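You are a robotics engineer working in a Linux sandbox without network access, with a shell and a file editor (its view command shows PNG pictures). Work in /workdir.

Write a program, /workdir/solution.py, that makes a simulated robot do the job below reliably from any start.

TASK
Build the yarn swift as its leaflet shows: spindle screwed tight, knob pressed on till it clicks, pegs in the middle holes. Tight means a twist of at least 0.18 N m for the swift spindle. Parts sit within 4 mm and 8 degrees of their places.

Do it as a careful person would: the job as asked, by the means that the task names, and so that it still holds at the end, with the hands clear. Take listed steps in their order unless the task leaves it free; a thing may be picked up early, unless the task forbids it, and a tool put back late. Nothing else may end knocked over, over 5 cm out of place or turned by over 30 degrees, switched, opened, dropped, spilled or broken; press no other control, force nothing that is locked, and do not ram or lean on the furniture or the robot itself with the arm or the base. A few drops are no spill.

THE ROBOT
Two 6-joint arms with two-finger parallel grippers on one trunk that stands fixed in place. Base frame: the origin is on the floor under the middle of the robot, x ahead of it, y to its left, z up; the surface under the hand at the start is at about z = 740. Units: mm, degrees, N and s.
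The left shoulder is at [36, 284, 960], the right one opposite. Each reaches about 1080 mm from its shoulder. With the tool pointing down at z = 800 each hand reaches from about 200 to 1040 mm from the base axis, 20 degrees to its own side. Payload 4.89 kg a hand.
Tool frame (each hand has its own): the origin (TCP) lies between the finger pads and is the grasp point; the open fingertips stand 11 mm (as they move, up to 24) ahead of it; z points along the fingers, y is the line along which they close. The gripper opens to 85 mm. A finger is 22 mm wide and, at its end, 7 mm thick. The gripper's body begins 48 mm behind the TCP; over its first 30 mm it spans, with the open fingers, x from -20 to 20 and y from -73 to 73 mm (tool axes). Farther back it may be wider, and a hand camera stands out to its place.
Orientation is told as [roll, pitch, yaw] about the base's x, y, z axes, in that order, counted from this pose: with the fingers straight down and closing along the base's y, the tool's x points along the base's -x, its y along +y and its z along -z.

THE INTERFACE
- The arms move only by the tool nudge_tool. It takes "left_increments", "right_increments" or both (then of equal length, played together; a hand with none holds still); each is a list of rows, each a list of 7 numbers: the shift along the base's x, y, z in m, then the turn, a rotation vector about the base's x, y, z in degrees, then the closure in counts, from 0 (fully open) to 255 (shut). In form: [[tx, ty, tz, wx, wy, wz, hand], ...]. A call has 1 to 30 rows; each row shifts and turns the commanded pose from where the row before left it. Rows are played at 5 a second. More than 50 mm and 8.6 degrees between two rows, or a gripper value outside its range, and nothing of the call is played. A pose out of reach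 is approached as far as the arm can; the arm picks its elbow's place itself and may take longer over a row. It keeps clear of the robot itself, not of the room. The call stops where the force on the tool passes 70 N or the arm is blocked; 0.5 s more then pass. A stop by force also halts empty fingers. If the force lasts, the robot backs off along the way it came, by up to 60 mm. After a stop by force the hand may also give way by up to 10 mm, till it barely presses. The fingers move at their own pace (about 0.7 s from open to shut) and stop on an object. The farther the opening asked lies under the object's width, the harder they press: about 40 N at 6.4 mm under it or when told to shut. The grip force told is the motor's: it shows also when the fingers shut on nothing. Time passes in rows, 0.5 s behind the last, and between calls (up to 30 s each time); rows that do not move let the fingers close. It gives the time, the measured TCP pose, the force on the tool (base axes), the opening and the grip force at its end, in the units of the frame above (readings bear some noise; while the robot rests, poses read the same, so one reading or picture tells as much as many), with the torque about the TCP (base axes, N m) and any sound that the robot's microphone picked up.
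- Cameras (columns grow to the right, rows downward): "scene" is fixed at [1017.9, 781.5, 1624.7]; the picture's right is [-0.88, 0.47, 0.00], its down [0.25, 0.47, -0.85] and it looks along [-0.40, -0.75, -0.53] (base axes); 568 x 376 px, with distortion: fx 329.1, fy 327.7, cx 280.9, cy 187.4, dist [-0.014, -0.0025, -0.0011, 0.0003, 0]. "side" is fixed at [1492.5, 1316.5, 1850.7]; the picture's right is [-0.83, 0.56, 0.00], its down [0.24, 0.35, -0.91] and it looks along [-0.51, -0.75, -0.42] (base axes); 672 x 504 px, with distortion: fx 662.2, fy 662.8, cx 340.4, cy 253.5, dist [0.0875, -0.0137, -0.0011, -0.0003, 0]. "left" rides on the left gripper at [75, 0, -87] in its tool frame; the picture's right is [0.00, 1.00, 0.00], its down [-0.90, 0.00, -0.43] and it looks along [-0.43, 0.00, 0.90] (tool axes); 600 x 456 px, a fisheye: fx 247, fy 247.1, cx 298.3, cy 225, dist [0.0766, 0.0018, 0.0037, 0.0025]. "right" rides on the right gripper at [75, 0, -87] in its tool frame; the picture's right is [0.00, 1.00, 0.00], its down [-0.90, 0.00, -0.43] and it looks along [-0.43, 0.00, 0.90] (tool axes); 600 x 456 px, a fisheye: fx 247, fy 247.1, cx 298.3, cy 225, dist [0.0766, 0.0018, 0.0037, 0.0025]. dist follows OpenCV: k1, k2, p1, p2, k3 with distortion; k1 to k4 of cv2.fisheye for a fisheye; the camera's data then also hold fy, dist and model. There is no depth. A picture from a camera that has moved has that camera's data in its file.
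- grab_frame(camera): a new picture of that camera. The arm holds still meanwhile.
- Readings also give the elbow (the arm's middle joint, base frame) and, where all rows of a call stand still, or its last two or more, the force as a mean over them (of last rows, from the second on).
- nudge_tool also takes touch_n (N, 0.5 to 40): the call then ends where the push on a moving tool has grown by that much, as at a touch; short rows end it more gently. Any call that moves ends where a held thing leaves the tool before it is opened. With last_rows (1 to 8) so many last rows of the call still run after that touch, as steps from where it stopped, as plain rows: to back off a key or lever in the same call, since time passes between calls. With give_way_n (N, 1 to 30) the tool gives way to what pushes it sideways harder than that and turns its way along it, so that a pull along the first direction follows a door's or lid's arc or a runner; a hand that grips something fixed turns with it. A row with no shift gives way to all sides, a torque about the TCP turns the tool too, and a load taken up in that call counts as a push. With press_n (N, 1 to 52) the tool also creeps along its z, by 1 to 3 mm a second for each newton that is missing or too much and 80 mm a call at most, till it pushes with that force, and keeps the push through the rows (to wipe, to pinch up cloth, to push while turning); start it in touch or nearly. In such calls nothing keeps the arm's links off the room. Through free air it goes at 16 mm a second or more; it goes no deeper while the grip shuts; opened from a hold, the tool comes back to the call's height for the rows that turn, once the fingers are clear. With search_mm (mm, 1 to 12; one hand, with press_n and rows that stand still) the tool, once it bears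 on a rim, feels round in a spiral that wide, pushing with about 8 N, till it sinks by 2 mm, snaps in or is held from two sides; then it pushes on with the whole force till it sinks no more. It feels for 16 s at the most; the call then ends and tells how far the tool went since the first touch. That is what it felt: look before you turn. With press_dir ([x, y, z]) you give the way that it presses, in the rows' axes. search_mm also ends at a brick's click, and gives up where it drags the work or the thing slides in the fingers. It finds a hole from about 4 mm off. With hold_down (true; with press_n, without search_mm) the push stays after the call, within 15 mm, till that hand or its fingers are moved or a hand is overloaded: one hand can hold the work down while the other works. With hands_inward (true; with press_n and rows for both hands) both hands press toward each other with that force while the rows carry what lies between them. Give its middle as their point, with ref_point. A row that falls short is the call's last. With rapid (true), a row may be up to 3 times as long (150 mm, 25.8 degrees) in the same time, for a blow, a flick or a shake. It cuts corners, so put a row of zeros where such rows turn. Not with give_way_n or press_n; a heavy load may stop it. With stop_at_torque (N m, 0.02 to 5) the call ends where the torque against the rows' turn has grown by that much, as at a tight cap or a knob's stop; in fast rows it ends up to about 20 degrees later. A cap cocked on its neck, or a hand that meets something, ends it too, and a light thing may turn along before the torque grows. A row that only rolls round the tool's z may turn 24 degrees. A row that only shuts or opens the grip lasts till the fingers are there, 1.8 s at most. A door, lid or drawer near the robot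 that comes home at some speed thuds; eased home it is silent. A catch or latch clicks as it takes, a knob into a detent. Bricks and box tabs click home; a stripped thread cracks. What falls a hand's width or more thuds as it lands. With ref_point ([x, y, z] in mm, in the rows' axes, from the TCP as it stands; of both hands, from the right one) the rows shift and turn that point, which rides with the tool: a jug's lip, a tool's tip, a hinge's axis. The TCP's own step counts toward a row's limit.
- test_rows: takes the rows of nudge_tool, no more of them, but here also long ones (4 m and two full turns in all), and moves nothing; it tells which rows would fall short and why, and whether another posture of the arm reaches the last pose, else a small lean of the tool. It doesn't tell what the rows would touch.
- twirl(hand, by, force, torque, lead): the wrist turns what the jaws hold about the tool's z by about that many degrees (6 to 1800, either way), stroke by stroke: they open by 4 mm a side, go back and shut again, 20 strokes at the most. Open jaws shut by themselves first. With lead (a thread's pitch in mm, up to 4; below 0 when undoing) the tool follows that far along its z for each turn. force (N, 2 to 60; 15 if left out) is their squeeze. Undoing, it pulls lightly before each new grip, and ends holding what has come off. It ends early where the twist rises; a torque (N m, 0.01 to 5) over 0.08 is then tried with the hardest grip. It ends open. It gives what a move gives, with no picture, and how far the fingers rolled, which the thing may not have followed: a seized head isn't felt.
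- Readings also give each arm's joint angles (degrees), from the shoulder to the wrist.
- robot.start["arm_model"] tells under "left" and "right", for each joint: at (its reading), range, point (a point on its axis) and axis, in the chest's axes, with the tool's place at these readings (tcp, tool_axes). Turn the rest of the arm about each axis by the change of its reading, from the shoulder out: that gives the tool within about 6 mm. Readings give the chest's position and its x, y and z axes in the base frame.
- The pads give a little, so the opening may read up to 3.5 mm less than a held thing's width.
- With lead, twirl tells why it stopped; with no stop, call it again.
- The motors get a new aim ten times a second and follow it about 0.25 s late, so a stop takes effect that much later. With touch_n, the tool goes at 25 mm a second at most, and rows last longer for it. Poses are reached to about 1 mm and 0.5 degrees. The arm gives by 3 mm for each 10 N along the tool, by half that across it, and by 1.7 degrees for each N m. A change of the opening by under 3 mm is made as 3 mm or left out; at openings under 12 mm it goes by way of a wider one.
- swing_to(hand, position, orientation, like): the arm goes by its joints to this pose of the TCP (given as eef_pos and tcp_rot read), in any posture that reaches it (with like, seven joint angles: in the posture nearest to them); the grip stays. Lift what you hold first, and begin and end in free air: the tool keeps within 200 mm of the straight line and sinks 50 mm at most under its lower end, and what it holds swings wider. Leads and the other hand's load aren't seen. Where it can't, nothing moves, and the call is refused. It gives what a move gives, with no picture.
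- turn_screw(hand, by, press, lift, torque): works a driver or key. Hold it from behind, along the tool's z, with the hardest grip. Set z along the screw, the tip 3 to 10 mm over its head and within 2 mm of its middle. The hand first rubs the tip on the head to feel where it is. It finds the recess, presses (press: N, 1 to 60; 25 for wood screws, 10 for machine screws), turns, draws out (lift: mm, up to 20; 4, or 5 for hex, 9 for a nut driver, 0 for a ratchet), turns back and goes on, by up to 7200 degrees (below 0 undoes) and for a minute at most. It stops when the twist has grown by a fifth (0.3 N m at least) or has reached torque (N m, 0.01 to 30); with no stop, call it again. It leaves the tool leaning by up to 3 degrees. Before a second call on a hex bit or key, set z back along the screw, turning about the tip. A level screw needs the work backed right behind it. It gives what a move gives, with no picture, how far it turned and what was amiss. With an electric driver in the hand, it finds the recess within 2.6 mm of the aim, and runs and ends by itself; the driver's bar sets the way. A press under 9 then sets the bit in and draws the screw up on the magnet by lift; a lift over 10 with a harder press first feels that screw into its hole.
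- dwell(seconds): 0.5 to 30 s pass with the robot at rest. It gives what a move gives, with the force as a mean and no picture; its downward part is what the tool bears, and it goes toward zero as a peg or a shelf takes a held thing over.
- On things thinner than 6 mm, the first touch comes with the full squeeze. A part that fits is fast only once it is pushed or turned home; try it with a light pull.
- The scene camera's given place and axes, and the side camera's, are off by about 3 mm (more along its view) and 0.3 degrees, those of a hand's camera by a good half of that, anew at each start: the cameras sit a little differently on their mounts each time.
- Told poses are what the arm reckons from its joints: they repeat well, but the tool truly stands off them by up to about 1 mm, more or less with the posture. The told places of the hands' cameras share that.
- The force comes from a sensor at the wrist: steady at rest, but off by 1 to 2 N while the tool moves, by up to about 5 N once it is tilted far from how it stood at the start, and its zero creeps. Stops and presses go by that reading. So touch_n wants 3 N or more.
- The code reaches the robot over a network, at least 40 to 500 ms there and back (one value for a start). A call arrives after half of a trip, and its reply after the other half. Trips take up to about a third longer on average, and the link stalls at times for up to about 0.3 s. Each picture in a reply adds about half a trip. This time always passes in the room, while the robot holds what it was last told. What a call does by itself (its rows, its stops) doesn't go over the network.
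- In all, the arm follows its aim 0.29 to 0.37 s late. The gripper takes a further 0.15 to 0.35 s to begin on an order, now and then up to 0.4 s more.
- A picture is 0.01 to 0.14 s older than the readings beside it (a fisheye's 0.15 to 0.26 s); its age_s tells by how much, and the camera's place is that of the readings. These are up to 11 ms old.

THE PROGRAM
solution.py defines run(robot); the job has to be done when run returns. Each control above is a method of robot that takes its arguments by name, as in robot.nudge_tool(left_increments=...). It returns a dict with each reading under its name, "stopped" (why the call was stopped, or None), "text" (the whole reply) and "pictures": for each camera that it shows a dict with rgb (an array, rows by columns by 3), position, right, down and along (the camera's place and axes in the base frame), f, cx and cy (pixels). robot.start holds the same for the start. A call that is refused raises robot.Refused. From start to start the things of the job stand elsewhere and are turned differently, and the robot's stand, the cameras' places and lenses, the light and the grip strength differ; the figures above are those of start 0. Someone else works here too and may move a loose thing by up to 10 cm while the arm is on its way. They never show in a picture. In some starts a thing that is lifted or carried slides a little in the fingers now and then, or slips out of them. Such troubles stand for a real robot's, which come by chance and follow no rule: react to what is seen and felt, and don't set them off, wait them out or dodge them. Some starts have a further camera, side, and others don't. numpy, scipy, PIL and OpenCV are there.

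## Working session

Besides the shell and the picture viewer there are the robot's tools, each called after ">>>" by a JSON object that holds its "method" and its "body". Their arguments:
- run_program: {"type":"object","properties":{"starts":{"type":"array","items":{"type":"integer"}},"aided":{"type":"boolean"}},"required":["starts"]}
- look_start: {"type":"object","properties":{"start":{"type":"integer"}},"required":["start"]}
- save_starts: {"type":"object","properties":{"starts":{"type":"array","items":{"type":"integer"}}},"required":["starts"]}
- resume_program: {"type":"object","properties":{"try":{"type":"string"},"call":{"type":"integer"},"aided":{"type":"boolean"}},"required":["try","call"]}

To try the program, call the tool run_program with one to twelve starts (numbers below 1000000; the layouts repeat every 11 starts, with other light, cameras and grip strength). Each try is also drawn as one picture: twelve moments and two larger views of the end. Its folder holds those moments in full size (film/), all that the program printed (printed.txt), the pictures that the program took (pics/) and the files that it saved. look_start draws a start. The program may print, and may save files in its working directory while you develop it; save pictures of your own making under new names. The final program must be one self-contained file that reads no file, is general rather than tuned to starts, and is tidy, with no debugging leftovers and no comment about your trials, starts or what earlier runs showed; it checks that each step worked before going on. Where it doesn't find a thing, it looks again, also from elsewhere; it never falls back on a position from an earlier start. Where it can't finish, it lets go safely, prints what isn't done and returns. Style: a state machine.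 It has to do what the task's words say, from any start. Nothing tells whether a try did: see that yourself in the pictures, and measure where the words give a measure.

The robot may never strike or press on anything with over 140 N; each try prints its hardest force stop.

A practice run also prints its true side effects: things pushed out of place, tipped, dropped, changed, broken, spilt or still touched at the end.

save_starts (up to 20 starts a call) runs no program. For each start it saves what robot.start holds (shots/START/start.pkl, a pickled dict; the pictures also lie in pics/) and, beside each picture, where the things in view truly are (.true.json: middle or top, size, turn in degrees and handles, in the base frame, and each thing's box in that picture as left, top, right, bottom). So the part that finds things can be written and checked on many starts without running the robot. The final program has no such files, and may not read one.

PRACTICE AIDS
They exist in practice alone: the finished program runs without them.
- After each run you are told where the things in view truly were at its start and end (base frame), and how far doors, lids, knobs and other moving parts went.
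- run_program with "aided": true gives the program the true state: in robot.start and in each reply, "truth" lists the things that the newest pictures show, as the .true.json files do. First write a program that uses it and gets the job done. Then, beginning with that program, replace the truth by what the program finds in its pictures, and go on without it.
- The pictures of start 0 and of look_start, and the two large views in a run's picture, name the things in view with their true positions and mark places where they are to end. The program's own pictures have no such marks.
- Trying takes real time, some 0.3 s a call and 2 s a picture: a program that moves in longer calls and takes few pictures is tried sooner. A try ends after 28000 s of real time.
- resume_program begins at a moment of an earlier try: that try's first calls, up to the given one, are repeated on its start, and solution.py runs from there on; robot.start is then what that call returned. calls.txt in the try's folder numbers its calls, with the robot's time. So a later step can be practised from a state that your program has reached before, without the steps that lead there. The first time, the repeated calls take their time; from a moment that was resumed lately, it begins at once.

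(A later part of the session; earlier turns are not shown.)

```bash
cd /workdir && cat src/p4.py
```

```text
# ---------------------------------------------------------------- planning

# A part at `source` is held by the tool at `pose`, where it is `width` wide; the jaws open `spare` wider for that.
Grip = collections.namedtuple('Grip', 'cost source pose width spare', defaults=(0,))
# If the `target` is the part's place in the swift, `step` is true, and it sits there on a `point` of a `host`.
Move = collections.namedtuple('Move', 'grip target step host point', defaults=(False, None, None))
# The shut fingers press on a bar with the tool at `pose` and draw it along.
Drag = collections.namedtuple('Drag', 'pose shift')
# The swift's arms are turned about its spindle.
Turning = collections.namedtuple('Turning', 'grip angle')
HOVER = 35.0
LET_GO = 11.0


def grip_at(cost, source, point, R, width, depth):
    """The grip with given tool axes whose fingertips reach some depth past a point, or as far as the table allows."""
    tip = fingertip(width)
    pose = Pose(point - (tip - depth) * R[:, 2], R)
    return Grip(cost, source, pose.raised(max(0, TABLE + 1.9 - pose.out(pads(width, tip).corners)[:, 2].min())), width)


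def bar_grips(bar, for_fitting):
    """Ways to hold a bar. One that lies on a wrong face is taken high up, so that it can be tipped over."""
    kind, pose, usual = bar.kind, bar.pose, bar.as_usual > 0.7
    if for_fitting and not usual:
        return
    level = max((pose.R @ turn([roll, 0, 0]) for roll in (0, 90, 180, 270)), key=lambda R: R[2, 2])
    length, half_width, half_height = np.abs(level.T @ pose.R) @ kind.shape.half
    offsets = [(40, 0)] if for_fitting else [(40, 0), (80, 4), (length - 17, 8)]
    for (offset, cost), end, away, lean in itertools.product(offsets, (0, 180), (0, 180), (0, 15, 30, 42, -15, -30)):
        yield grip_at(cost + abs(lean) / 4 + away / 20, pose, pose.p + offset * level @ towards(end),
                      level @ about_z(end) @ tool(away, (-lean, 0)), 2 * half_width, kind.depth if usual else 8 - half_height)


def round_grips(part, for_fitting):
    """Ways to hold a round part. Those for fitting let it be pressed into place."""
    kind = part.kind
    poses = [part.pose] + ([part.pose @ Pose(R=FLIPPED)] if kind in (WASHER, ROLLER) else [])
    for pose in (p for p in poses if len(poses) == 1 or tilt(p.R[:, 2]) < 110):
        slant, way = tilt(pose.R[:, 2]), heading(-pose.R[:, 2])
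        if slant < 20 or slant > 160:
            tools = [(abs(lean) / 2, tool(yaw, lean * towards(yaw)))
                     for yaw, lean in itertools.product(range(0, 360, 15), (0, 20, -20, 42, -42))]
        else:
            leans = [(slant - 35, 0), (slant - 45, 4), (slant - 28, 4)] if for_fitting else [(0, 0), (25, 6), (-25, 6)]
            tools = [(cost, tool(way + flip, lean * towards(way))) for lean, cost in leans for flip in (0, 180) if lean < 65]
        for cost, R in tools:
            yield grip_at(cost, pose, pose.out([0, 0, kind.hold]), R, kind.width, kind.depth)
    if not for_fitting and 50 < tilt(part.pose.R[:, 2]) < 130:
        yield from makeshift_grips(part)


def makeshift_grips(part):
    """Further ways to hold a round part that lies in a tight spot: anywhere along its length, or by its two ends."""
    pose, shape = part.pose, part.shape
    bottom, top = shape.profile[[0, -1], 1]
    holds = [(8 + abs(z) / 4, z, width, 0) for z, width in shape.holds()] + [(10, (bottom + top) / 2, top - bottom, 90)]
    for (cost, z, width, across), lean, flip in itertools.product(holds, (0, 25, -25, 42, -42), (0, 180)):
        way = heading(pose.R[:, 2]) + across
        for depth in (8, 3.5) if lean == 0 else (8,):
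            yield grip_at(cost + abs(lean) / 4 + 8 - depth, pose, pose.out([0, 0, z]),
                          tool(way + flip, lean * towards(way)), width, depth)


def lays(part):
    """Axes with which a part may be put down, and how far above the table. A bar on a wrong face is let fall tilted."""
    kind, R = part.kind, part.pose.R
    if not kind.round:
        roll = 90 * round(heading([R[2, 2], R[2, 1]]) / 90)
        tips, drop = ([0], 0) if part.as_usual > 0.7 else ([50, -50], 4) if part.as_usual > -0.7 else ([65, -65], 21)
        turns = [about_z(part.pose.yaw + a) @ turn([roll + tip, 0, 0]) for a in range(-90, 90, 10) for tip in tips]
        return [axes for axes in turns if Thing(kind, Pose(R=axes)).as_usual > part.as_usual - 0.01], drop
    if tilt(R[:, 2]) < 20 or (tilt(R[:, 2]) > 160 and kind is not KNOB):
        return [stood_up(R) if tilt(R[:, 2]) < 20 else FLIPPED], 0
    level = about_z(heading(R[:, 2])) @ turn([0, 90 - tilt(R[:, 2]), 0]) @ about_z(-heading(R[:, 2])) @ R
    return [about_z(a) @ level for a in range(-180, 180, 30)], 0


def misfit(thing, place):
    """How far a thing is from a place, where 1 stands for 4 mm or 8 degrees."""
    turning = turn_of(thing.pose.R @ place.R.T)
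    if thing.kind.round:
        turning = turning - place.R[:, 2] * (turning @ place.R[:, 2])
    return max(norm(thing.pose.p - place.p) / 4, norm(turning) / 8)


def spokes(site, length, angles):
    """Points along lines that run out from a site at some angles."""
    return np.concatenate([site.p + np.arange(length, -1, -8)[:, None] * towards(site.yaw + a) for a in angles])


def feet_lines(site, angles=(0, 90, 180, 270)):
    return spokes(site, 112, angles)


def arm_lines(site):
    return spokes(site, 130, (45, 135, 225, 315))


def berth(kind):
    """How far a loose part must keep from the middle lines of the swift's feet and of its arms."""
    return 26 if kind.round else 21, 35 if kind in (KNOB, ROLLER, PEG) else 0


def steps_besides(parts):
    kinds = list(STEPS)
    for part in parts:
        kinds.remove(part.kind)
    return kinds


class Scene:
    """What is known of the table: the loose parts, the things that stay put, and the swift as far as it is built."""

    def __init__(self):
        self.loose, self.fixtures, self.built = [], [], []
        self.clutter, self.inland, self.site = np.zeros((0, 3)), None, None
        self.tried_grips, self.missed_at, self.felt_home = [], [], None

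    @property
    def things(self):
        return self.fixtures + self.built + self.loose

    @property
    def to_do(self):
        return steps_besides(self.built)

    @property
    def missing(self):
        return steps_besides(self.built + self.loose)

    @property
    def spinning(self):
        return [thing for thing in self.built if thing.kind in SPINNING]

    @property
    def skew(self):
        """How far the arms are turned from midway between the feet."""
        return wrap(self.fitted(LOWER_ARM).pose.yaw - self.site.yaw - 45, 90)

    def without(self, *left_out):
        return [thing for thing in self.things if thing not in left_out]

    def space(self, *left_out):
        return Space(self.without(*left_out), self.clutter)

    def fitted(self, kind):
        return next((thing for thing in self.built if thing.kind is kind), None)

    def in_block(self, thing):
        return thing.kind is PEG and tilt(thing.pose.R[:, 2]) < 20 and thing.pose.p[2] > TABLE + 20

    def afloat(self, thing):
        return thing.skin[:, 2].min() - (HOLE_FLOOR if self.in_block(thing) else TABLE)

    def roller_on(self, peg):
        return [t for t in self.built if (peg.kind, t.kind) == (PEG, ROLLER) and norm(t.pose.p - peg.pose.p) < 40]

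    def neighbour(self, part):
        """The nearest loose part, if it is near enough to keep the fingers from this one."""
        gaps = {t: t.distance(part.skin).min() for t in self.loose if t is not part and not self.in_block(t)}
        return min((t for t in gaps if gaps[t] < 45), key=gaps.get, default=None)

    def detect(self, views):
        """Find all things afresh."""
        top = Map(views).table_top()
        if top.sum() < 10000:
            return
        before, bars, upset = self.fixtures, [t for t in self.loose if not t.kind.round], self.site is not None
        self.inland, self.loose = Map.spacing(Map.XY[~top]) - Map.spacing(Map.XY[top]), []
        leaflets = search(Map(views, top), [LEAFLET], []) or [t for t in before if t.kind is LEAFLET]
        self.fixtures, plan = list(leaflets), Map(views, top & (Map.spacing(*[t.skin for t in leaflets]) > 9), leaflets)
        if self.built and not self.locate_swift(views):
            self.search_swift(plan)
        exposed = [t for t in self.built if t.kind in (PEG, ROLLER) and not self.roller_on(t)]
        self.notice_unseated(views, [t for t in exposed if Evidence(views, t, self.things).votes < 0])
        self.notice_seated(views)
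        self.loose += pick_out(views, bars, self.missing, self.things)
        self.loose += search(plan, [kind for kind in self.missing if not kind.round], self.things, TABLE, upset)
        self.fixtures += search(plan, [BLOCK], self.things) or [t for t in before if t.kind is BLOCK]
        pegs = [Thing(PEG, t.pose @ hole) for t in self.fixtures if t.kind is BLOCK for hole in BLOCK_HOLES]
        self.loose += pick_out(views, pegs, self.missing, self.things)
        self.loose += search(plan, self.missing, self.things)
        plan = Map(views, plan.area, self.things)
        for level in (0, 22, 40, 60) if upset else ():
            self.loose += search(plan, self.missing, self.things, TABLE + level, upset)
        self.clutter = Map(views, top, self.things).clutter(70 if leaflets else 280)

    def refit(self, views, thing, weights=None, reaches=COARSE):
        """Fit a thing to the views, if they bear it out. Gives the evidence."""
        before, others = thing.pose, self.without(thing)
        if weights is None and abs(self.afloat(thing)) < 4:
            thing.pose = before.raised(-self.afloat(thing))
        fit(views, [(thing, resting(thing) if weights is None else weights)], others, reaches)
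        evidence = Evidence(views, thing, others)
        if not evidence.good:
            thing.pose = before
        return evidence

    def review(self, view):
        """Bring the things near the camera up to date. One that has left its place is a setback, once for each place."""
        for thing in self.loose + self.fixtures:
            distance = norm(thing.pose.p - view.camera.p)
            if thing.kind is not LEAFLET and distance < 450:
                evidence = Evidence([view], thing, self.things)
                if evidence.shown > 0.6 and distance < 330 and self.refit([view], thing).good:
                    continue
                if evidence.shown > 0.4 and evidence.bare > 0.4 and all(norm(thing.pose.p - p) > 6 for p in self.missed_at):
                    self.missed_at.append(thing.pose.p)
                    raise Setback(f'the {thing.kind.name} is no longer where it was')

    def refit_piece(self, views, members, starts, weights, enough):
        """Fit parts as one piece, trying poses of the first until enough edges match. Tells if the views bear it out."""
        first, others, tries = members[0].pose, self.without(*members), []
        shape = Group(members, first)
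        for start in starts:
            piece = Thing(SWIFT, start, shape)
            fit(views, [(piece, weights)], others)
            evidence = Evidence(views, piece, others)
            tries.append((evidence.good, evidence.votes, piece.pose))
            if evidence.good and evidence.edges > enough:
                break
        good, _, pose = max(tries, key=lambda entry: entry[:2])
        for thing in members if good else ():
            thing.pose = pose @ first.inv() @ thing.pose
        return good

    def locate_swift(self, views):
        """Fit the swift to the views: its standing half, its spinning half, then each arm within the play of their joint.

        Tells if the views bear out the upper of the halves.
        """
        standing, good = [thing for thing in self.built if thing.kind not in SPINNING], False
        for members, z, rocking in ((standing, SEATS[UPPER_FOOT].z, 0.01), (self.spinning, SEATS[LOWER_ARM].z, 1)):
            if members:
                level = Pose([*members[0].pose.p[:2], z], about_z(members[0].pose.yaw))
                starts = [level.spun(spin) for spin in sorted(range(-42, 43, 6), key=abs)]
                good = self.refit_piece(views, members, starts, spread((4, 4, 0.2), (rocking, rocking, 4)), 0.55)
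        for arm in self.spinning[:2] if good and len(self.spinning) > 1 else ():
            members = [arm] + [thing for thing in self.spinning[2:] if abs(arm.pose.into(thing.pose.p)[1]) < 20]
            starts = [arm.pose.spun(spin) for spin in (0, 1.5, -1.5)]
            self.refit_piece(views, members, starts, spread((0.7, 0.7, 0.2), (0.5, 0.5, 1.5)), 0.75)
        self.site = Pose([*self.built[0].pose.p[:2], TABLE], about_z(self.built[0].pose.yaw))
        return good

    def seated(self, views, part, host, point):
        """Tell whether the views show a part in a seat. If so, the part is put there."""
        before, part.pose = part.pose, self.seat(part.kind, host, point, part.pose.R)
        seat, play = part.pose, 0.01 if part.kind in (LOWER_FOOT, UPPER_FOOT) else 1
        evidence = self.refit(views, part, spread((2, 2, 0.3 * play), (play, play, 2)))
        if not evidence.good or evidence.colour < 0.35 or misfit(part, seat) > 0.8:
            part.pose = before
        return part.pose is not before

    def notice_seated(self, views):
        """Find the part that is due if it is in its seat after all. A bar that merely fell there must be set anew."""
        for kind in self.to_do[:1] if self.built else ():
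            for (host, point), yaw in itertools.product(self.free_seats(kind), (45, 135)):
                part = Thing(kind, self.site.spun(yaw))
                if self.seated(views, part, host, point):
                    (self.built if kind.round or kind is self.felt_home else self.loose).append(part)
                    return

    def notice_unseated(self, views, parts):
        """Count out those of some fitted parts that the views do not show in their seats. Gives them."""
        gone = []
        for part in parts:
            host, point = min(self.seats(part.kind), key=lambda seat: norm(seat[0].pose.out(seat[1]) - part.pose.p))
            if not self.seated(views, part, host, point):
                gone += [part] + self.roller_on(part)
        self.built = [thing for thing in self.built if thing not in gone]
        return gone

    def search_swift(self, plan):
        """Look for the swift where it is no longer in its place."""
        places = [thing.pose for thing in self.built]
        for pose in plan.candidates(LOWER_FOOT, UPRIGHT, TABLE, self.fixtures, 4) + [places[0]]:
            for thing, place in zip(self.built, places):
                thing.pose = pose @ places[0].inv() @ place
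            if self.locate_swift(plan.views):
                return

    def choose_site(self):
        """Pick the place and turn for the swift that has room, is in reach, and has the fewest parts in its way."""
        centres = Map.XY[::4, ::4].reshape(-1, 2)
        foot = next(t for t in self.loose if t.kind is LOWER_FOOT)
        centres = np.r_[[foot.pose.p[:2]], centres]
        centres = centres[(norm(centres - SHOULDER[:2]) < 830) & (self.inland[Map.cells(centres)] > 70)]
        standing = Map.spacing(self.clutter, *[t.skin for t in self.fixtures])
        tall = Map.spacing(self.clutter, *[t.skin for t in self.things if t.kind is LEAFLET or self.in_block(t)])
        parts = [(t, Map.spacing(t.skin)) for t in self.loose if t.kind is not LOWER_FOOT and not self.in_block(t)]
        best = []
        for spin in range(-90, 90, 5):
            site = Pose(R=about_z(foot.pose.yaw + spin))
            lower, feet, arms = (Map.cells(centres[:, None] + X[:, :2])
                                 for X in (feet_lines(site, (0, 180)), feet_lines(site), arm_lines(site)))
            margin = np.min([standing[feet].min(1) - 17, tall[arms].min(1) - 18, self.inland[feet].min(1) - 6], 0)
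            effort = 0.02 * norm(centres - foot.pose.p[:2]) + 0.01 * abs(spin)
            cost = effort + 4 * (effort > 0) + np.maximum(0, 200 - self.inland[Map.cells(centres)]) / 10
            for thing, spacing in parts:
                from_feet, from_arms = berth(thing.kind)
                room = spacing[lower if thing.kind is UPPER_FOOT else feet].min(1) - from_feet
                if thing.kind.round:
                    room = np.minimum(room, spacing[arms].min(1) - from_arms if from_arms else room)
                    cost += np.where(room < 4, 14, np.maximum(0, 14 - room) / 2)
                else:
                    margin = np.minimum(margin, room + 4)
            far = norm(centres[:, None] + spokes(site, 90, (45, 135, 225, 315))[:, :2] - SHOULDER[:2]).max(1)
            cost += np.maximum(0, 24 - margin) ** 2 / 8 + np.maximum(0, far - 850) ** 2 / 80 + 1000 * (margin < 4)
            best += [(cost[i], Pose([*centres[i], TABLE], site.R)) for i in np.argsort(cost)[:1]]
        cost, self.site = min(best, key=lambda pair: pair[0], default=(1000, None))
        if cost >= 1000:
            raise Setback('there is no room to build the swift')

    def in_the_way(self, thing):
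        if self.in_block(thing) or thing.kind is LOWER_FOOT:
            return False
        if thing.skin[:, 2].max() > TABLE + 62:
            return True
        spacing, (from_feet, from_arms) = Map.spacing(thing.skin), berth(thing.kind)
        feet = feet_lines(self.site, (0, 180)) if thing.kind is UPPER_FOOT else feet_lines(self.site)
        return (self.fitted(UPPER_FOOT) is None and spacing[Map.cells(feet)].min() < from_feet - 2
                or self.fitted(UPPER_ARM) is None and spacing[Map.cells(arm_lines(self.site))].min() < from_arms)

    def seat(self, kind, host, point, R):
        """The pose of a part on its host, with its axes as near to R as the seat allows."""
        if host is None:
            p, yaw, period = self.site.p + kind.shape.half[2] * UP, self.site.yaw, 180
        else:
            p = vec(*host.pose.out(point)[:2], SEATS[kind].z)
            yaw, period = (self.site.yaw + 45, 90) if kind is LOWER_ARM else (host.pose.yaw + 90, 180)
        if kind.round:
            return Pose(p, stood_up(R))
        return Pose(p, about_z(heading(R[:, 0]) + wrap(yaw - heading(R[:, 0]), period)) @ kind.rests[0])

    def seats(self, kind):
        """The hosts and their points on which a kind of part can sit."""
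        if kind not in SEATS:
            return [(None, None)]
        return [(host, point) for host in self.built if host.kind in SEATS[kind].hosts for point in SEATS[kind].points]

    def free_seats(self, kind):
        taken = [thing.pose.p for thing in self.built if thing.kind is kind]
        return [(host, point) for host, point in self.seats(kind)
                if all(norm((p - host.pose.out(point))[:2]) > 20 for p in taken)]

    def usable_grips(self, part, space, for_fitting, roll):
        """The grips that have room, cheapest first."""
        usable = []
        for grip in (round_grips if part.kind.round else bar_grips)(part, for_fitting):
            posture = Posture(grip.pose)
            for spare, cost in ((16, 0), (8, 6)) if posture.spare > 4 else ():
                room = space.access(grip.pose, grip.width, spare, HOVER)
                if room > 0:
                    cost += grip.cost + 1.5 * (Space.PLENTY - room) + max(0, 25 - posture.spare) / 3
                    cost += abs(posture.roll - roll) / 90 + abs(posture.roll) / 60
                    cost += 8 * sum(apart(grip.pose, pose) < 30 for pose in self.tried_grips)
                    usable.append(grip._replace(cost=cost, spare=spare))
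                    break
        return sorted(usable, key=lambda grip: grip.cost)

    def plan(self, part, roll):
        """Take a part to its seat if it is due and can be gripped for that; else get it to a better place, or give None."""
        due = part.kind is self.to_do[0]
        return (due and (self.plan_fitting(part, roll) or self.plan_uncovering(part, roll, self.plan_fitting))
                or self.plan_shift(part, roll, 10) or self.plan_shift(part, roll, 40) or self.plan_drag(part)
                or self.plan_shift(part, roll) or self.plan_uncovering(part, roll, self.plan_shift))

    def plan_fitting(self, part, roll):
        """The best move that takes a part straight to a seat, or None."""
        kind, space, least, best = part.kind, self.space(part), math.inf, None
        rise = (SEATS[kind].lead if kind in SEATS else 0) + 14
        seats = [(host, point, self.space(part, host) if kind in (SPINDLE, WASHER) else space)
                 for host, point in self.free_seats(kind)]
        for grip in self.usable_grips(part, space, True, roll)[:12]:
            if grip.cost >= least or (kind.round and tilt(grip.source.R[:, 2]) > 135):
                continue
            grip_roll = Posture(grip.pose).roll
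            for (host, point, around), spin in itertools.product(seats, range(0, 360, 15 if kind.round else 90)):
                target = self.seat(kind, host, point, about_z(spin) @ grip.source.R)
                there = target @ grip.source.inv() @ grip.pose
                posture = Posture(there)
                cost = grip.cost + abs(posture.roll - grip_roll) / 60 + max(0, 40 - posture.spare) / 4
                if cost < least:
                    room = around.access(there, grip.width, LET_GO, rise)
                    cost += (Space.PLENTY - room) / 2
                    if room > 0 and cost < least:
                        least, best = cost, Move(grip, target, True, host, point)
        return best

    def spots(self, part):
        """Free places on the table for a part, best first."""
        kind, R, (turns, drop) = part.kind, part.pose.R, lays(part)
        spacing = Map.spacing(self.clutter, *[t.skin for t in self.without(part)])
        from_feet, from_arms = berth(kind)
        spacing = np.minimum(spacing, Map.spacing(feet_lines(self.site)) - from_feet + 8)
        spacing = np.minimum(spacing, Map.spacing(arm_lines(self.site)) - from_arms + 8) if from_arms else spacing
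        centres = Map.XY[::6, ::6].reshape(-1, 2)
        centres = centres[(norm(centres - SHOULDER[:2]) < 960) & (self.inland[Map.cells(centres)] > 45)]
        spots = []
        for axes in turns:
            skin = kind.shape.skin @ axes.T
            cells = Map.cells(centres[:, None] + skin[::5, :2])
            room = spacing[cells].min(1)
            cost = norm(centres - part.pose.p[:2]) / 15 + norm(turn_of(axes @ R.T)) / 20 + np.maximum(0, 34 - room) / 1.5
            cost += np.maximum(0, norm(centres - SHOULDER[:2]) - 860) / 6 + np.maximum(0, 40 - self.inland[cells].min(1)) / 8
            spots += [(cost[i], (*centres[i], TABLE + drop - skin[:, 2].min()), axes) for i in np.flatnonzero(room > 13)]
        return [Pose(p, axes) for _, p, axes in sorted(spots, key=lambda spot: spot[0])[:400]]

    def plan_shift(self, part, roll, limit=None):
        """The best move that puts a part on a free spot, or None.

        With a limit, there must be a grip for fitting it from that spot which costs less.
        """
        kind, space = part.kind, self.space(part)
        options = self.usable_grips(part, space, False, roll)
        for spot in self.spots(part) if options else ():
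            if limit and not any(grip.cost < limit for grip in self.usable_grips(Thing(kind, spot), space, True, roll)):
                continue
            spins = sorted(range(-180, 180, 30), key=abs) if tilt(spot.R[:, 2]) < 20 and kind.round else [0]
            for grip, spin in itertools.product(options[:40], spins):
                shift = spot.spun(spin) @ part.pose.inv()
                if space.access((shift @ grip.pose).raised(0.5), grip.width, LET_GO, HOVER) > 3:
                    return Move(grip, shift @ grip.source)
        return None

    def plan_drag(self, bar):
        """A drag that draws a far bar in by its nearer end, or None."""
        if bar.kind.round:
            return None
        ends = [bar.pose.out([side * (bar.shape.half[0] - 14), 0, 0]) for side in (-1, 1)]
        point = min(ends, key=lambda p: norm(p - SHOULDER)) + bar.shape.half[2] * UP
        space, way = self.space(bar), outward(point)
        free = Map.spacing(self.clutter, *[t.skin for t in self.without(bar)])
        pull = max([0] + [d for d in range(15, 76, 10) if free[Map.cells(point - np.arange(d + 1)[:, None] * way)].min() > 24])
        for lean, twist in itertools.product((20, 30, 40, 47), (0, 160, -160)) if pull else ():
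            R = tool(heading(way) + twist, lean * way)
            tips = pads(0, fingertip(0)).corners @ R.T
            pose = Pose(point - tips[tips[:, 2] < tips[:, 2].min() + 3].mean(0), R)
            if all(space.access(pose.moved(-d * way), 0, 0, 20) > 0 for d in (0, pull / 2, pull)):
                return Drag(pose, -pull * way)
        return None

    def spin_arms(self, angle):
        for thing in self.spinning:
            thing.pose = thing.pose.spun(angle, self.site.p)

    def plan_turning(self, angle):
        """The best way to turn the arms by an angle, by a roller or else by an arm, or None."""
        hub, arc = self.site.p, np.linspace(0, angle, 2 + int(abs(angle) / 6))[1:]
        beside, around = Space(self.fixtures + self.loose, self.clutter), self.space(*self.spinning)
        if any(beside.clearance(thing.shape, thing.pose.spun(a, hub)) < 2 for thing in self.spinning for a in arc):
            return None
        options = [(grip.cost + 20 * (thing.kind is not ROLLER), grip) for thing in self.spinning if thing.kind is not PEG
                   for grip in self.usable_grips(thing, self.space(thing), False, 0)[:4]]
        for _, grip in sorted(options, key=lambda option: option[0]):
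            if all(around.access(grip.pose.spun(a, hub), grip.width, LET_GO, HOVER) > 0 for a in arc):
                return Turning(grip, angle)
        return None

    def plan_uncovering(self, part, roll, planner):
        """A turn of the arms after which a planner finds a move for a part that they keep the hand from, or None."""
        if self.fitted(UPPER_ARM) is None:
            return None
        near = norm((part.pose.p - self.site.p)[:2]) < 190
        for angle in [-self.skew] * int(abs(self.skew) > 8) + [22, -22, 45, -45] * int(near):
            self.spin_arms(angle)
            move = planner(part, roll)
            self.spin_arms(-angle)
            turning = move and self.plan_turning(angle)
            if turning:
                return turning
        return None

    def viewpoint(self, point, distance, yaw):
        """A tool pose from which the camera sees a point from above, turned as near to a yaw as may be, or None."""
        space, screens = self.space(), [t for t in self.fixtures if t.kind is LEAFLET]
        twists = (0, 45, -45, 90, -90, 135, -135, 180)
        for margin, back, lean, twist in itertools.product((25, 0), (0, 50, 100), (0, 15, 30, 45), twists):
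            R = tool(yaw + twist, lean * outward(point))
            eye = point - (distance + back) * R @ vec(-0.25, 0, 0.97)
            pose = Pose(eye - R @ CAMERA, R)
            hidden = any(t.shape.hides(t.pose.into([point]), t.pose.into(eye), margin)[0] for t in screens)
            if pose.p[2] > TABLE + 135 and not hidden and Posture(pose).spare > 12 and space.room(pose, OPEN) > 10:
                return pose
        return None
```

```bash
cd /workdir && cat src/p5.py
```

```text
# ---------------------------------------------------------------- the job

PARKED = vec(450, -620, 1200)
SURVEY = [(440, 130, 0), (440, -130, 0), (680, -100, 0), (860, -70, 25), (900, 130, 20), (700, 130, 0)]  # x, y, lean
SURVEY_HEIGHT, TRAVEL_HEIGHT = TABLE + 320, TABLE + 160
TIGHT = 0.18  # N m
PATIENCE = 14  # setbacks and side moves that one step may take


class Job:
    """The state machine. Each state is a method that gives the next state, or raises a Setback."""

    def __init__(self, robot):
        self.robot, self.hand, self.scene = robot, Hand(robot, 'left'), Scene()
        self.views, self.twists, self.focus = [], [], None
        self.part = self.move = self.held = None
        self.calibrated = self.checked = False
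        self.surveys = self.progress = self.efforts = self.tries = self.screwed = self.presses = 0

    def run(self):
        state = self.park
        while state is not None:
            try:
                state = state()
            except (Setback, ValueError) as setback:
                print(f'Setback: {setback}.')
                self.efforts += 1
                state = self.recover if self.efforts < PATIENCE + 3 else None
        self.report()

    def report(self):
        undone = [f'the {kind.name} is not fitted' for kind in dict.fromkeys(self.scene.to_do)]
        undone += ['the spindle is not tight'] * (not self.tight) + ['the knob has not clicked'] * (not self.clicked)
        undone += ['the finished swift has not passed its check'] * (not undone and not self.checked)
        print(f'Not done: {"; ".join(undone)}.' if undone else 'The yarn swift is built.')

    # ---- helpers

    @property
    def tight(self):
        """The twist is read three times in a row. Where the jaws keep slipping, a smaller margin has to do."""
        best = max((np.mean(self.twists[i - 3:i]) for i in range(3, len(self.twists) + 1)), default=0)
        return best > TIGHT * (1.8 if len(self.twists) < 30 else 1.3)

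    @property
    def clicked(self):
        """The knob snaps as it goes home, and pops if an arm levers it off again."""
        sounds = [sound for sound in self.hand.sounds if sound in ('snap', 'click', 'pop')]
        return self.scene.fitted(KNOB) is not None and sounds[-1:] not in ([], ['pop'])

    @property
    def holding(self):
        return self.held is not None and self.hand.holds(self.move.grip.width)

    @property
    def lead(self):
        """How far the held part slides down into its place."""
        kind = self.part.kind
        sinks = kind in SEATS and (self.move.step or (kind.round and self.move.target.p[2] > TABLE + 24))
        return SEATS[kind].lead if sinks else 0

    def travel(self, goal):
        hand = self.hand
        if self.held is None:
            hand.go(*self.scene.space().route(hand.aim, goal, hand.gap, None, TRAVEL_HEIGHT))
        else:
            hand.go(*self.scene.space(self.part).route(hand.aim, goal, hand.gap, Thing(self.part.kind, self.held)), step=15)

    def look_from(self, pose):
        self.travel(pose)
        if self.hand.closure:
            self.hand.open_to(OPEN)
        return self.hand.look()

    def look_at(self, point, distance, yaw):
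        pose = self.scene.viewpoint(point, distance, yaw)
        if pose is None:
            raise Setback('there is no place to look from')
        return self.look_from(pose)

    def find_swift(self, *views):
        if self.scene.built and not self.scene.locate_swift(views):
            raise Setback('the swift is not seen where it stood')

    def find_part(self, view):
        if not self.scene.refit([view], self.part).good:
            raise Setback(f'the {self.part.kind.name} is not seen where it lay')

    def find_held(self, view):
        """Measure how the part sits in the jaws. It can only have slid between the pads or swung about them."""
        part, tool_pose = self.part, self.hand.pose
        part.pose = expected = tool_pose @ self.held

        def slide(pose):
            return 2 * norm(pose.p - expected.p) + 4 * norm(turn_of(pose.R @ expected.R.T))

        evidence = self.scene.refit([view], part, spread((1, 0.5, 0.15), (0.3, 0.3, 0.5), tool_pose.R), FINE)
        if not evidence.good or evidence.edges < 0.55 or norm(part.pose.p - expected.p) > 0.8:
            tries = [(evidence, part.pose)]
            for sunk, swung in itertools.product((0, 4, 8), (0, 5, -5, 12, -12, 24, -24, 38, -38)):
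                part.pose = (tool_pose @ Pose(R=turn([0, swung, 0])) @ self.held).raised(-sunk)
                tries.append((self.scene.refit([view], part, spread((4, 0.5, 4), (0.5, 6, 1), tool_pose.R)), part.pose))
            evidence, part.pose = max(tries, key=lambda pair: (pair[0].good, pair[0].votes - slide(pair[1])))
        if not evidence.good:
            part.pose = expected
            raise Setback(f'the {part.kind.name} is not seen in the jaws')
        self.held = tool_pose.inv() @ part.pose

    def swung(self):
        """Tell whether the held part has swung in the jaws, away from the upright."""
        self.find_held(self.hand.look())
        return tilt(self.part.pose.R[:, 2]) > 9

    def take_hold(self, kind, pose, width):
        """From above a tool pose, go down to it and shut the jaws."""
        hand = self.hand
        hand.settle(pose.raised(HOVER - 8))
        blocked = hand.feel_down(pose.p[2], touch=6) and hand.pose.p[2] > pose.p[2] + 1.5
        if not blocked:
            hand.settle(pose)
            hand.open_to(0)
        if not hand.holds(width):
            raise Setback(f'the hand {"met something on its way to" if blocked else "did not get hold of"} the {kind.name}')

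    def let_go(self, rise):
        """Open and rise. If one finger is under the part, draw it out first."""
        hand, self.held = self.hand, None
        hand.open_to(hand.gap + LET_GO)
        clear = hand.aim.moved(-20 * hand.aim.R[:, 2] * (abs(hand.aim.R[2, 1]) > 0.6))
        hand.go(clear, clear.raised(rise), step=15)

    # ---- states: finding things

    def park(self):
        other = Hand(self.robot, 'right')
        for hand in (other, self.hand):
            hand.go(hand.aim.raised(max(0, TABLE + 380 - hand.aim.p[2])))
        other.go(Pose(PARKED, other.aim.R))
        return self.survey

    def survey(self):
        yaw = (0, -60, 60)[self.surveys % 3]
        self.surveys += 1
        self.views = [self.look_from(Pose((x, y, SURVEY_HEIGHT), tool(yaw, (lean, 0)))) for x, y, lean in SURVEY]
        self.scene.detect(self.views)
        if not self.calibrated and any(not thing.kind.round for thing in self.scene.loose):
            return self.calibrate
        return self.look_closer if self.scene.missing else self.choose

    def look_closer(self):
        """Parts are missing: look from two more sides at the last places of work and at what covers the table."""
        scene = self.scene
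        if scene.inland is None:
            raise Setback('the table is not seen')
        covered = scene.clutter[(scene.clutter[:, 2] < TABLE + 20) & (norm(scene.clutter - SHOULDER) < 1100)]
        places, visited = [p for p in (self.focus, scene.site and scene.site.p) if p is not None], []
        for place in places + sorted(covered, key=lambda p: norm(p - SHOULDER)):
            if len(visited) < 3 and all(norm(place - p) > 150 for p in visited) and scene.viewpoint(place, 280, 0):
                self.views += [self.look_at(place, 280, yaw) for yaw in (-90, 90)]
                visited.append(place)
        scene.detect(self.views)
        return self.choose if self.calibrated else self.calibrate

    def calibrate(self):
        """Learn how the camera sits on the hand, from views of the same things with the hand turned."""
        scene, hand = self.scene, self.hand
        bars = [thing for thing in scene.loose if not thing.kind.round]
        if not bars:
            raise Setback('neither a foot nor an arm is to be seen')
        bar = min(bars, key=lambda thing: norm(thing.pose.p - SHOULDER))
        views = [self.look_at(bar.pose.p, 220, yaw) for yaw in (0, 110, -110)]
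        near = [t for t in scene.things if t.kind is not LEAFLET and norm(t.pose.p - bar.pose.p) < 200]
        for thing in near:
            thing.pose = thing.pose.raised(-scene.afloat(thing))
        guesses = [(thing, resting(thing, sag=0.02)) for thing in near]
        fit(views, guesses, scene.without(*near), WIDE, spread((2.5, 2.5, 5), (0.3, 0.3, 0.3)))
        if not all(Evidence([view], bar, scene.things).good for view in views):
            raise Setback(f'the views of the {bar.kind.name} do not agree')
        hand.mount, self.calibrated = views[0].told.inv() @ views[0].camera, True
        for view in self.views:
            view.camera = view.told @ hand.mount
        scene.detect(self.views)
        return self.look_closer if scene.missing else self.choose

    # ---- states: moving one part

    def choose(self):
        """Decide what comes next: finishing the last step, clearing the site, or the next part of the leaflet."""
        scene = self.scene
        if len(scene.built) > self.progress:
            self.progress, self.efforts, scene.tried_grips = len(scene.built), 0, []
        if self.efforts >= PATIENCE:
            return self.leave
        if scene.fitted(SPINDLE) and not self.tight:
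            return self.screw
        if scene.fitted(KNOB) and not self.clicked and self.presses < 3:
            return self.press_knob
        if not scene.to_do:
            return self.inspect
        kind = scene.to_do[0]
        parts = [thing for thing in scene.loose if thing.kind is kind]
        if not parts:
            raise Setback(f'the {kind.name} is not to be seen')
        if not scene.built:
            scene.choose_site()
        blocking = [thing for thing in scene.loose if thing.kind is not kind and scene.in_the_way(thing)]
        self.part = min(blocking or parts, key=lambda thing: norm(thing.pose.p - scene.site.p))
        if self.part.kind is LOWER_FOOT and misfit(self.part, scene.seat(kind, None, None, self.part.pose.R)) < 0.3:
            return self.count_in
        return self.examine

    def examine(self):
        self.focus = self.part.pose.p
        view = self.look_at(self.focus, 220 if self.part.kind.round else 270, yaw_and_lean(self.hand.aim.R)[0])
        self.scene.review(view)
        self.find_part(view)
        return self.plan

    def plan(self):
        """Find a way to move the part. If there is none, the loose part next to it has to be moved first."""
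        scene, part = self.scene, self.part
        self.move, self.tries = scene.plan(part, Posture(self.hand.aim).roll), 0
        if isinstance(self.move, Move):
            part.pose = self.move.grip.source
            self.efforts += not self.move.step
            return self.pick
        self.efforts += 1
        if self.move:
            return self.drag if isinstance(self.move, Drag) else self.turn_arms
        self.part = scene.neighbour(part)
        if self.part is None or self.efforts >= PATIENCE:
            raise Setback(f'there is no way to take the {part.kind.name}')
        return self.examine

    def turn_arms(self):
        hand, scene, (grip, angle) = self.hand, self.scene, self.move
        hand.open_to(grip.width + grip.spare)
        self.travel(grip.pose.raised(HOVER))
        self.take_hold(SWIFT, grip.pose, grip.width)
        hand.play([grip.pose.spun(a, scene.site.p) for a in np.linspace(0, angle, 3 + int(abs(angle) / 1.5))])
        scene.spin_arms(angle)
        self.let_go(45)
        self.find_swift(hand.look())
        return self.choose

    def drag(self):
        """Draw a bar that lies out of reach nearer, with the shut fingers pressed on its end."""
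        hand, (pose, shift) = self.hand, self.move
        hand.open_to(0)
        self.travel(pose.raised(20))
        self.find_part(hand.look())
        if not hand.feel_down(pose.p[2] - 5, touch=3, step=3):
            raise Setback(f'the fingers did not meet the {self.part.kind.name}')
        hand.press(7)
        hand.press(7, path(hand.aim, hand.aim.moved(shift), 6))
        hand.go(hand.aim.raised(25), step=10)
        self.scene.loose.remove(self.part)
        return self.survey

    def pick(self):
        hand, scene, part, grip = self.hand, self.scene, self.part, self.move.grip
        scene.tried_grips.append(grip.pose)
        if part.kind is KNOB:
            hand.sounds = []
        hand.open_to(grip.width + grip.spare)
        self.travel(grip.pose.raised(HOVER))
        view = hand.look()
        scene.review(view)
        self.find_part(view)
        if misfit(part, grip.source) > 1.5:
            self.efforts += 1
            return self.plan
        self.take_hold(part.kind, part.pose @ grip.source.inv() @ grip.pose, grip.width)
        scene.refit([hand.look()], part)
        self.move, self.held = self.move._replace(grip=grip._replace(source=part.pose)), hand.pose.inv() @ part.pose
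        return self.carry

    def carry(self):
        self.travel((self.move.target @ self.held.inv()).raised(self.lead + 12))
        return self.align

    def align(self):
        """Over the target, measure the held part and its seat in one picture."""
        hand, scene, part, move = self.hand, self.scene, self.part, self.move
        if not self.holding:
            raise Setback(f'the {part.kind.name} has slipped out')
        view, self.focus = hand.look(), move.target.p
        self.find_held(view)
        if move.host is not None:
            self.find_swift(view)
            play = 1 if move.host.kind is PEG else 0.3
            evidence = scene.refit([view], move.host, spread((0.5, 0.5, 0.1), (play, play, 0.3)), FINE)
            if move.host.kind is PEG and evidence.votes < -25:
                raise Setback('the peg is not seen under the roller')
            self.move = move._replace(target=scene.seat(part.kind, move.host, move.point, part.pose.R))
        goal = self.move.target @ self.held.inv()
        if norm(turn_of(goal.R @ hand.aim.R.T)) > 3 or norm(goal.raised(self.lead + 12).p - hand.aim.p) > 6:
            self.tries += 1
            if self.tries > 6:
                raise Setback(f'the {part.kind.name} does not keep still')
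            hand.go(goal.raised(self.lead + 12), step=10)
            return self.align
        return self.lower

    def lower(self):
        """Let the part down by touch. If it stops on a rim, feel round for the way in.

        A push on an arm can lever the knob off, so pegs and rollers get a second look before that.
        """
        hand, part = self.hand, self.part
        goal, on_arm = self.move.target @ self.held.inv(), self.move.step and part.kind in (PEG, ROLLER)
        bottom = goal.raised(0 if on_arm else -2)
        above, inside = goal.raised(self.lead + 5), bottom.raised(max(0, self.lead - 3))
        hand.settle(above)
        hand.play(path(above, inside, 1.5) + path(inside, bottom, 4), touch_n=5)
        searched = False
        for _ in range(2 if self.lead else 0):
            if self.holding and hand.pose.p[2] > goal.p[2] + 3:
                hand.feel_down(bottom.p[2], touch=4 if on_arm else 6, step=1.5 if on_arm else 3)
            if self.holding and hand.pose.p[2] > goal.p[2] + 3 and not (on_arm and (searched or self.tries < 2)):
                hand.press(10, search_mm=3.5)
                searched = True
        if not self.holding:
            raise Setback(f'the {part.kind.name} has slipped out')
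        if hand.pose.p[2] < goal.p[2] + 3 and not (on_arm and searched and self.swung()):
            return self.release
        self.tries += 2
        if self.tries > 6:
            raise Setback(f'the {part.kind.name} does not go into its place')
        hand.go(hand.aim.raised(goal.p[2] + self.lead + 12 - hand.aim.p[2]), step=10)
        return self.align

    def release(self):
        """Let go, and see that the part stays where it was put."""
        hand, scene, part, move = self.hand, self.scene, self.part, self.move
        part.pose = move.target
        self.let_go(45)
        if not part.kind.round and part.as_usual < 0.9:
            scene.loose.remove(part)
            return self.survey
        view = hand.look()
        if not move.step:
            self.find_part(view)
            return self.choose
        scene.felt_home = part.kind
        self.find_swift(view)
        if not scene.seated([view], part, move.host, move.point):
            raise Setback(f'the {part.kind.name} is not seen in its place')
        return self.count_in

    def count_in(self):
        self.scene.loose.remove(self.part)
        self.scene.built.append(self.part)
        return self.choose

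    # ---- states: making fast

    def screw(self):
        """Turn the spindle in, stroke by stroke. Pressing down keeps the feet from turning along."""
        hand, scene, spindle = self.hand, self.scene, self.scene.fitted(SPINDLE)
        self.focus, space = spindle.pose.p, scene.space(spindle, scene.fitted(LOWER_FOOT), scene.fitted(UPPER_FOOT))

        def grip(roll):
            hub = max(SCREWED_HOME + 1.5, SEATS[SPINDLE].z - self.screwed / 300)
            pose = Pose([*spindle.pose.p[:2], hub + 19], tool(0))
            return pose.spun(roll - Posture(pose).swing)

        free = itertools.groupby(range(160, -161, -8), lambda roll: space.room(grip(roll), SPINDLE.width, LET_GO) > 0)
        rolls = max((list(group) for is_free, group in free if is_free), key=len, default=[])
        if len(rolls) < 6:
            raise Setback('there is no room to turn the spindle')
        hand.open_to(SPINDLE.width + LET_GO + 5)
        self.travel(grip(rolls[0]).raised(HOVER + 10))
        self.find_swift(hand.look())
        self.take_hold(SPINDLE, grip(rolls[0]), SPINDLE.width)
        while not self.stroke(rolls[-1]):
            if self.screwed > 3000:
                self.screwed = 1100
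                raise Setback('the spindle does not get tight')
            hand.open_to(SPINDLE.width + LET_GO)
            hand.play([grip(roll) for roll in rolls[::-2] + rolls[:1]])
            hand.settle(grip(rolls[0]))
            hand.open_to(0)
            if not hand.holds(SPINDLE.width):
                raise Setback('the hand did not get hold of the spindle')
        spindle.pose = Pose([*spindle.pose.p[:2], SCREWED_HOME], stood_up(spindle.pose.R))
        self.let_go(50)
        self.find_swift(hand.look())
        return self.choose

    def stroke(self, last_roll):
        """Turn the held spindle clockwise until the wrist's roll is used up: fast at first, in small steps at last.

        Tells whether it got tight.
        """
        hand, resisted = self.hand, False
        hand.press(6)
        zero = hand.read('moment')[2]
        while not self.tight:
            roll = Posture(hand.aim).roll
            if roll - last_roll < 4:
                return False
            step, rows = (1.5, 2) if resisted else (23 if self.screwed < 1100 else 5, 30)
            angles = np.linspace(0, roll - last_roll, 1 + math.ceil((roll - last_roll) / step))[1:rows + 1]
            stopped = hand.press(6, [hand.aim.spun(-angle) for angle in angles], stop_at_torque=1 if resisted else 0.12)
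            self.screwed += roll - Posture(hand.aim).roll
            twist = hand.read('moment')[2] - zero
            if resisted:
                self.twists.append(twist)
            resisted = bool(stopped) or twist > 0.08
        return True

    def press_knob(self):
        """Press on the knob with the shut fingers, harder and harder, until it clicks."""
        hand, scene, knob = self.hand, self.scene, self.scene.fitted(KNOB)
        self.focus, space = knob.pose.p, scene.space(knob)
        height = (KNOB.shape.profile[-1, 1] + fingertip(0)) * UP
        turns = [tool(yaw_and_lean(hand.aim.R)[0] + twist) for twist in sorted(range(-180, 180, 30), key=abs)]
        R = next((R for R in turns if space.access(Pose(knob.pose.p + height, R), 0, 0, 20) > 0), None)
        if R is None:
            raise Setback('there is no room to press the knob')
        if hand.aim.p[2] < knob.pose.p[2] + height[2] + 10:
            hand.go(hand.aim.raised(30))
        hand.open_to(0)
        self.travel(Pose(knob.pose.p + height, R).raised(20))
        self.find_swift(hand.look())
        hand.settle(Pose(knob.pose.p + height, R).raised(6))
        hand.feel_down(hand.aim.p[2] - 10, step=2)
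        for force in (20, 27, 34, 40, 46, 52, 52):
            if not self.clicked:
                hand.press(force)
        self.presses = 0 if self.clicked else self.presses + 1
        hand.go(hand.aim.raised(40), step=10)
        return self.choose

    # ---- states: ending

    def inspect(self):
        """Look the swift over from three sides. Its arms are to stand midway between the feet, as in the leaflet."""
        scene = self.scene
        self.focus = scene.site.p + 70 * UP
        views = [self.look_at(self.focus, 280, yaw) for yaw in (-110, 0, 110)]
        self.find_swift(*views)
        for part in scene.notice_unseated(views, [thing for thing in scene.built if thing.kind in (PEG, ROLLER)]):
            raise Setback(f'a {part.kind.name} is not seen in its place')
        self.move = abs(scene.skew) > 3 and scene.plan_turning(-scene.skew)
        if self.move:
            self.efforts += 1
            return self.turn_arms
        self.checked = abs(scene.skew) < 6
        return self.leave

    def recover(self):
        """Get the hand free: put back what it holds, or else set it down where it is."""
        hand, part = self.hand, self.part
        if self.holding:
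            if self.move.target is not self.move.grip.source:
                self.move, self.tries = Move(self.move.grip, self.move.grip.source), 0
                return self.carry
            hand.feel_down(hand.aim.p[2] - (hand.pose @ self.held).out(part.shape.skin)[:, 2].min() + TABLE - 3)
        if self.held is not None:
            self.focus = vec(*(hand.pose @ self.held).p[:2], TABLE)
        if hand.closure == 255 and hand.gap > 5:
            self.let_go(0)
        self.held, self.scene.loose = None, [thing for thing in self.scene.loose if thing is not part]
        return self.survey if self.efforts < PATIENCE else self.leave

    def leave(self):
        self.travel(Pose((*SURVEY[0][:2], SURVEY_HEIGHT), tool(0)))


def run(robot):
    Job(robot).run()
```

```bash
cd /workdir && ls /tmp/*.py /tmp/*.pkl dev runs | head -120; cat /tmp/t15.py; cat dev/build.py; cat dev/f.sh
```

```text
/tmp/a.py
/tmp/b.py
/tmp/e.py
/tmp/e1.py
/tmp/e2.py
/tmp/e3.py
/tmp/e4.py
/tmp/e5.py
/tmp/e6.py
/tmp/lf.py
/tmp/mount0.pkl
/tmp/o1.py
/tmp/o2.py
/tmp/o3.py
/tmp/o4.py
/tmp/o5.py
/tmp/o6.py
/tmp/o7.py
/tmp/o8.py
/tmp/okbad.pkl
/tmp/p2_before.py
/tmp/s108.pkl
/tmp/scene0.pkl
/tmp/scene1.pkl
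/tmp/scene10.pkl
/tmp/scene12.pkl
/tmp/scene2.pkl
/tmp/scene3.pkl
/tmp/scene31.pkl
/tmp/scene4.pkl
/tmp/scene5.pkl
/tmp/scene6.pkl
/tmp/scene7.pkl
/tmp/scene8.pkl
/tmp/t1.py
/tmp/t10.py
/tmp/t11.py
/tmp/t12.py
/tmp/t13.py
/tmp/t14.py
/tmp/t15.py
/tmp/t16.py
/tmp/t2.py
/tmp/t3.py
/tmp/t4.py
/tmp/t5.py
/tmp/t6.py
/tmp/t7.py
/tmp/t8.py
/tmp/t9.py

dev:
base.py
build.py
cam.py
col.py
dbg.py
dims.py
dims2.py
dry.py
e1.py
e2.py
e3.py
e4.py
e5.py
e6.py
ed.py
f.sh
full.py
lay.py
m0.py
mont.py
old_solution.py
probe.py
rp.py
rv.py
sm.py
t1.py
t2.py
v0.py

runs:
002_start0
003_start0
004_start0
005_start0
006_start4
007_start4
008_start4
009_start4
010_start4
011_start4
013_start4
014_start4
015_start4
016_start4
017_start0
017_start1
017_start10
017_start12
017_start2
017_start3
017_start31
017_start4
017_start5
017_start6
017_start7
017_start8
018_start0
018_start6
019_start0
019_start4
020_start0
020_start1
020_start2
020_start3
020_start5
020_start7
021_start10
021_start4
exec(open('/workdir/dev/rv.py').read())
ok,bad=pickle.load(open('/tmp/okbad.pkl','rb'))
ok=[Pose(*p) for p in ok]; A=[Pose(p,R) for w,p,R,a,b in bad if 'other' in w]; B=[Pose(p,R) for w,p,R,a,b in bad if 'body' in w]
def pts(p):
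    q=Posture(p); return np.array([q.links[1][0],q.links[2][0],p.p-150*p.R[:,2],p.out(CAMERA)]),q.spare,q.swing
O=[pts(p) for p in ok]; X=np.array([o[0] for o in O]); XA=np.array([pts(p)[0] for p in A])
best=[]
for cx in range(80,200,10):
  for cy in range(-400,-260,10):
    for use in ((0,1),(0,1,2),(1,),(0,1,2,3)):
        d=lambda X:norm(X[:,use,:2]-(cx,cy)).min(1)
        t=np.sort(d(XA))[-2]; best.append(((d(X)<=t).sum(),cx,cy,use,t,d(XA).max()))
for b in sorted(best)[:8]: print(b)
sp=np.array([o[1] for o in O]); print([(t,(sp>t).sum()) for t in (540,555,570,600,620)],len(sp)); print(sorted(round(pts(p)[1]) for p in B))
for p in [(303,-200),(340,-241),(336,-210),(403,-243),(300,200),(319,193),(356,191),(400,230),(330,260)]:
    x,s,sw=pts(Pose((*p,765),tool(0))); print(p,round(s),round(sw),x[:2,:2].round().tolist())
def own(p):
    q=Posture(p); base=SHOULDER-134*towards(90-q.swing); return min(norm((q.links[2][0]-base)[:2]),norm((q.links[1][0]-base)[:2])), q.links[2][0][0]-120, q.links[2][0][2]
print([tuple(np.round(own(p)).astype(int).tolist()) for p in B]); d=np.array([own(p)[0] for p in ok]); print([(t,(d<t).sum()) for t in (140,150,160,170,180)])
import sys,os
s=''.join(open(f'/workdir/src/p{i}.py').read() for i in range(1,6))
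open('/workdir/dev/full.py','w').write(s)
for extra in sys.argv[1:]: s+='\n\n'+open(f'/workdir/dev/{extra}.py').read().replace('#CONFIG',os.environ.get('CONFIG',''))
open('/workdir/solution.py','w').write(s)
f () 
{ 
    awk -v a=$2 -v b=$3 '{ if (match($0,/#[0-9]+/)) {n=substr($0,RSTART+1,RLENGTH-1)+0}; if (n>=a && n<=b) print }' runs/$1/log.txt | cut -c1-${4:-230}
}
```

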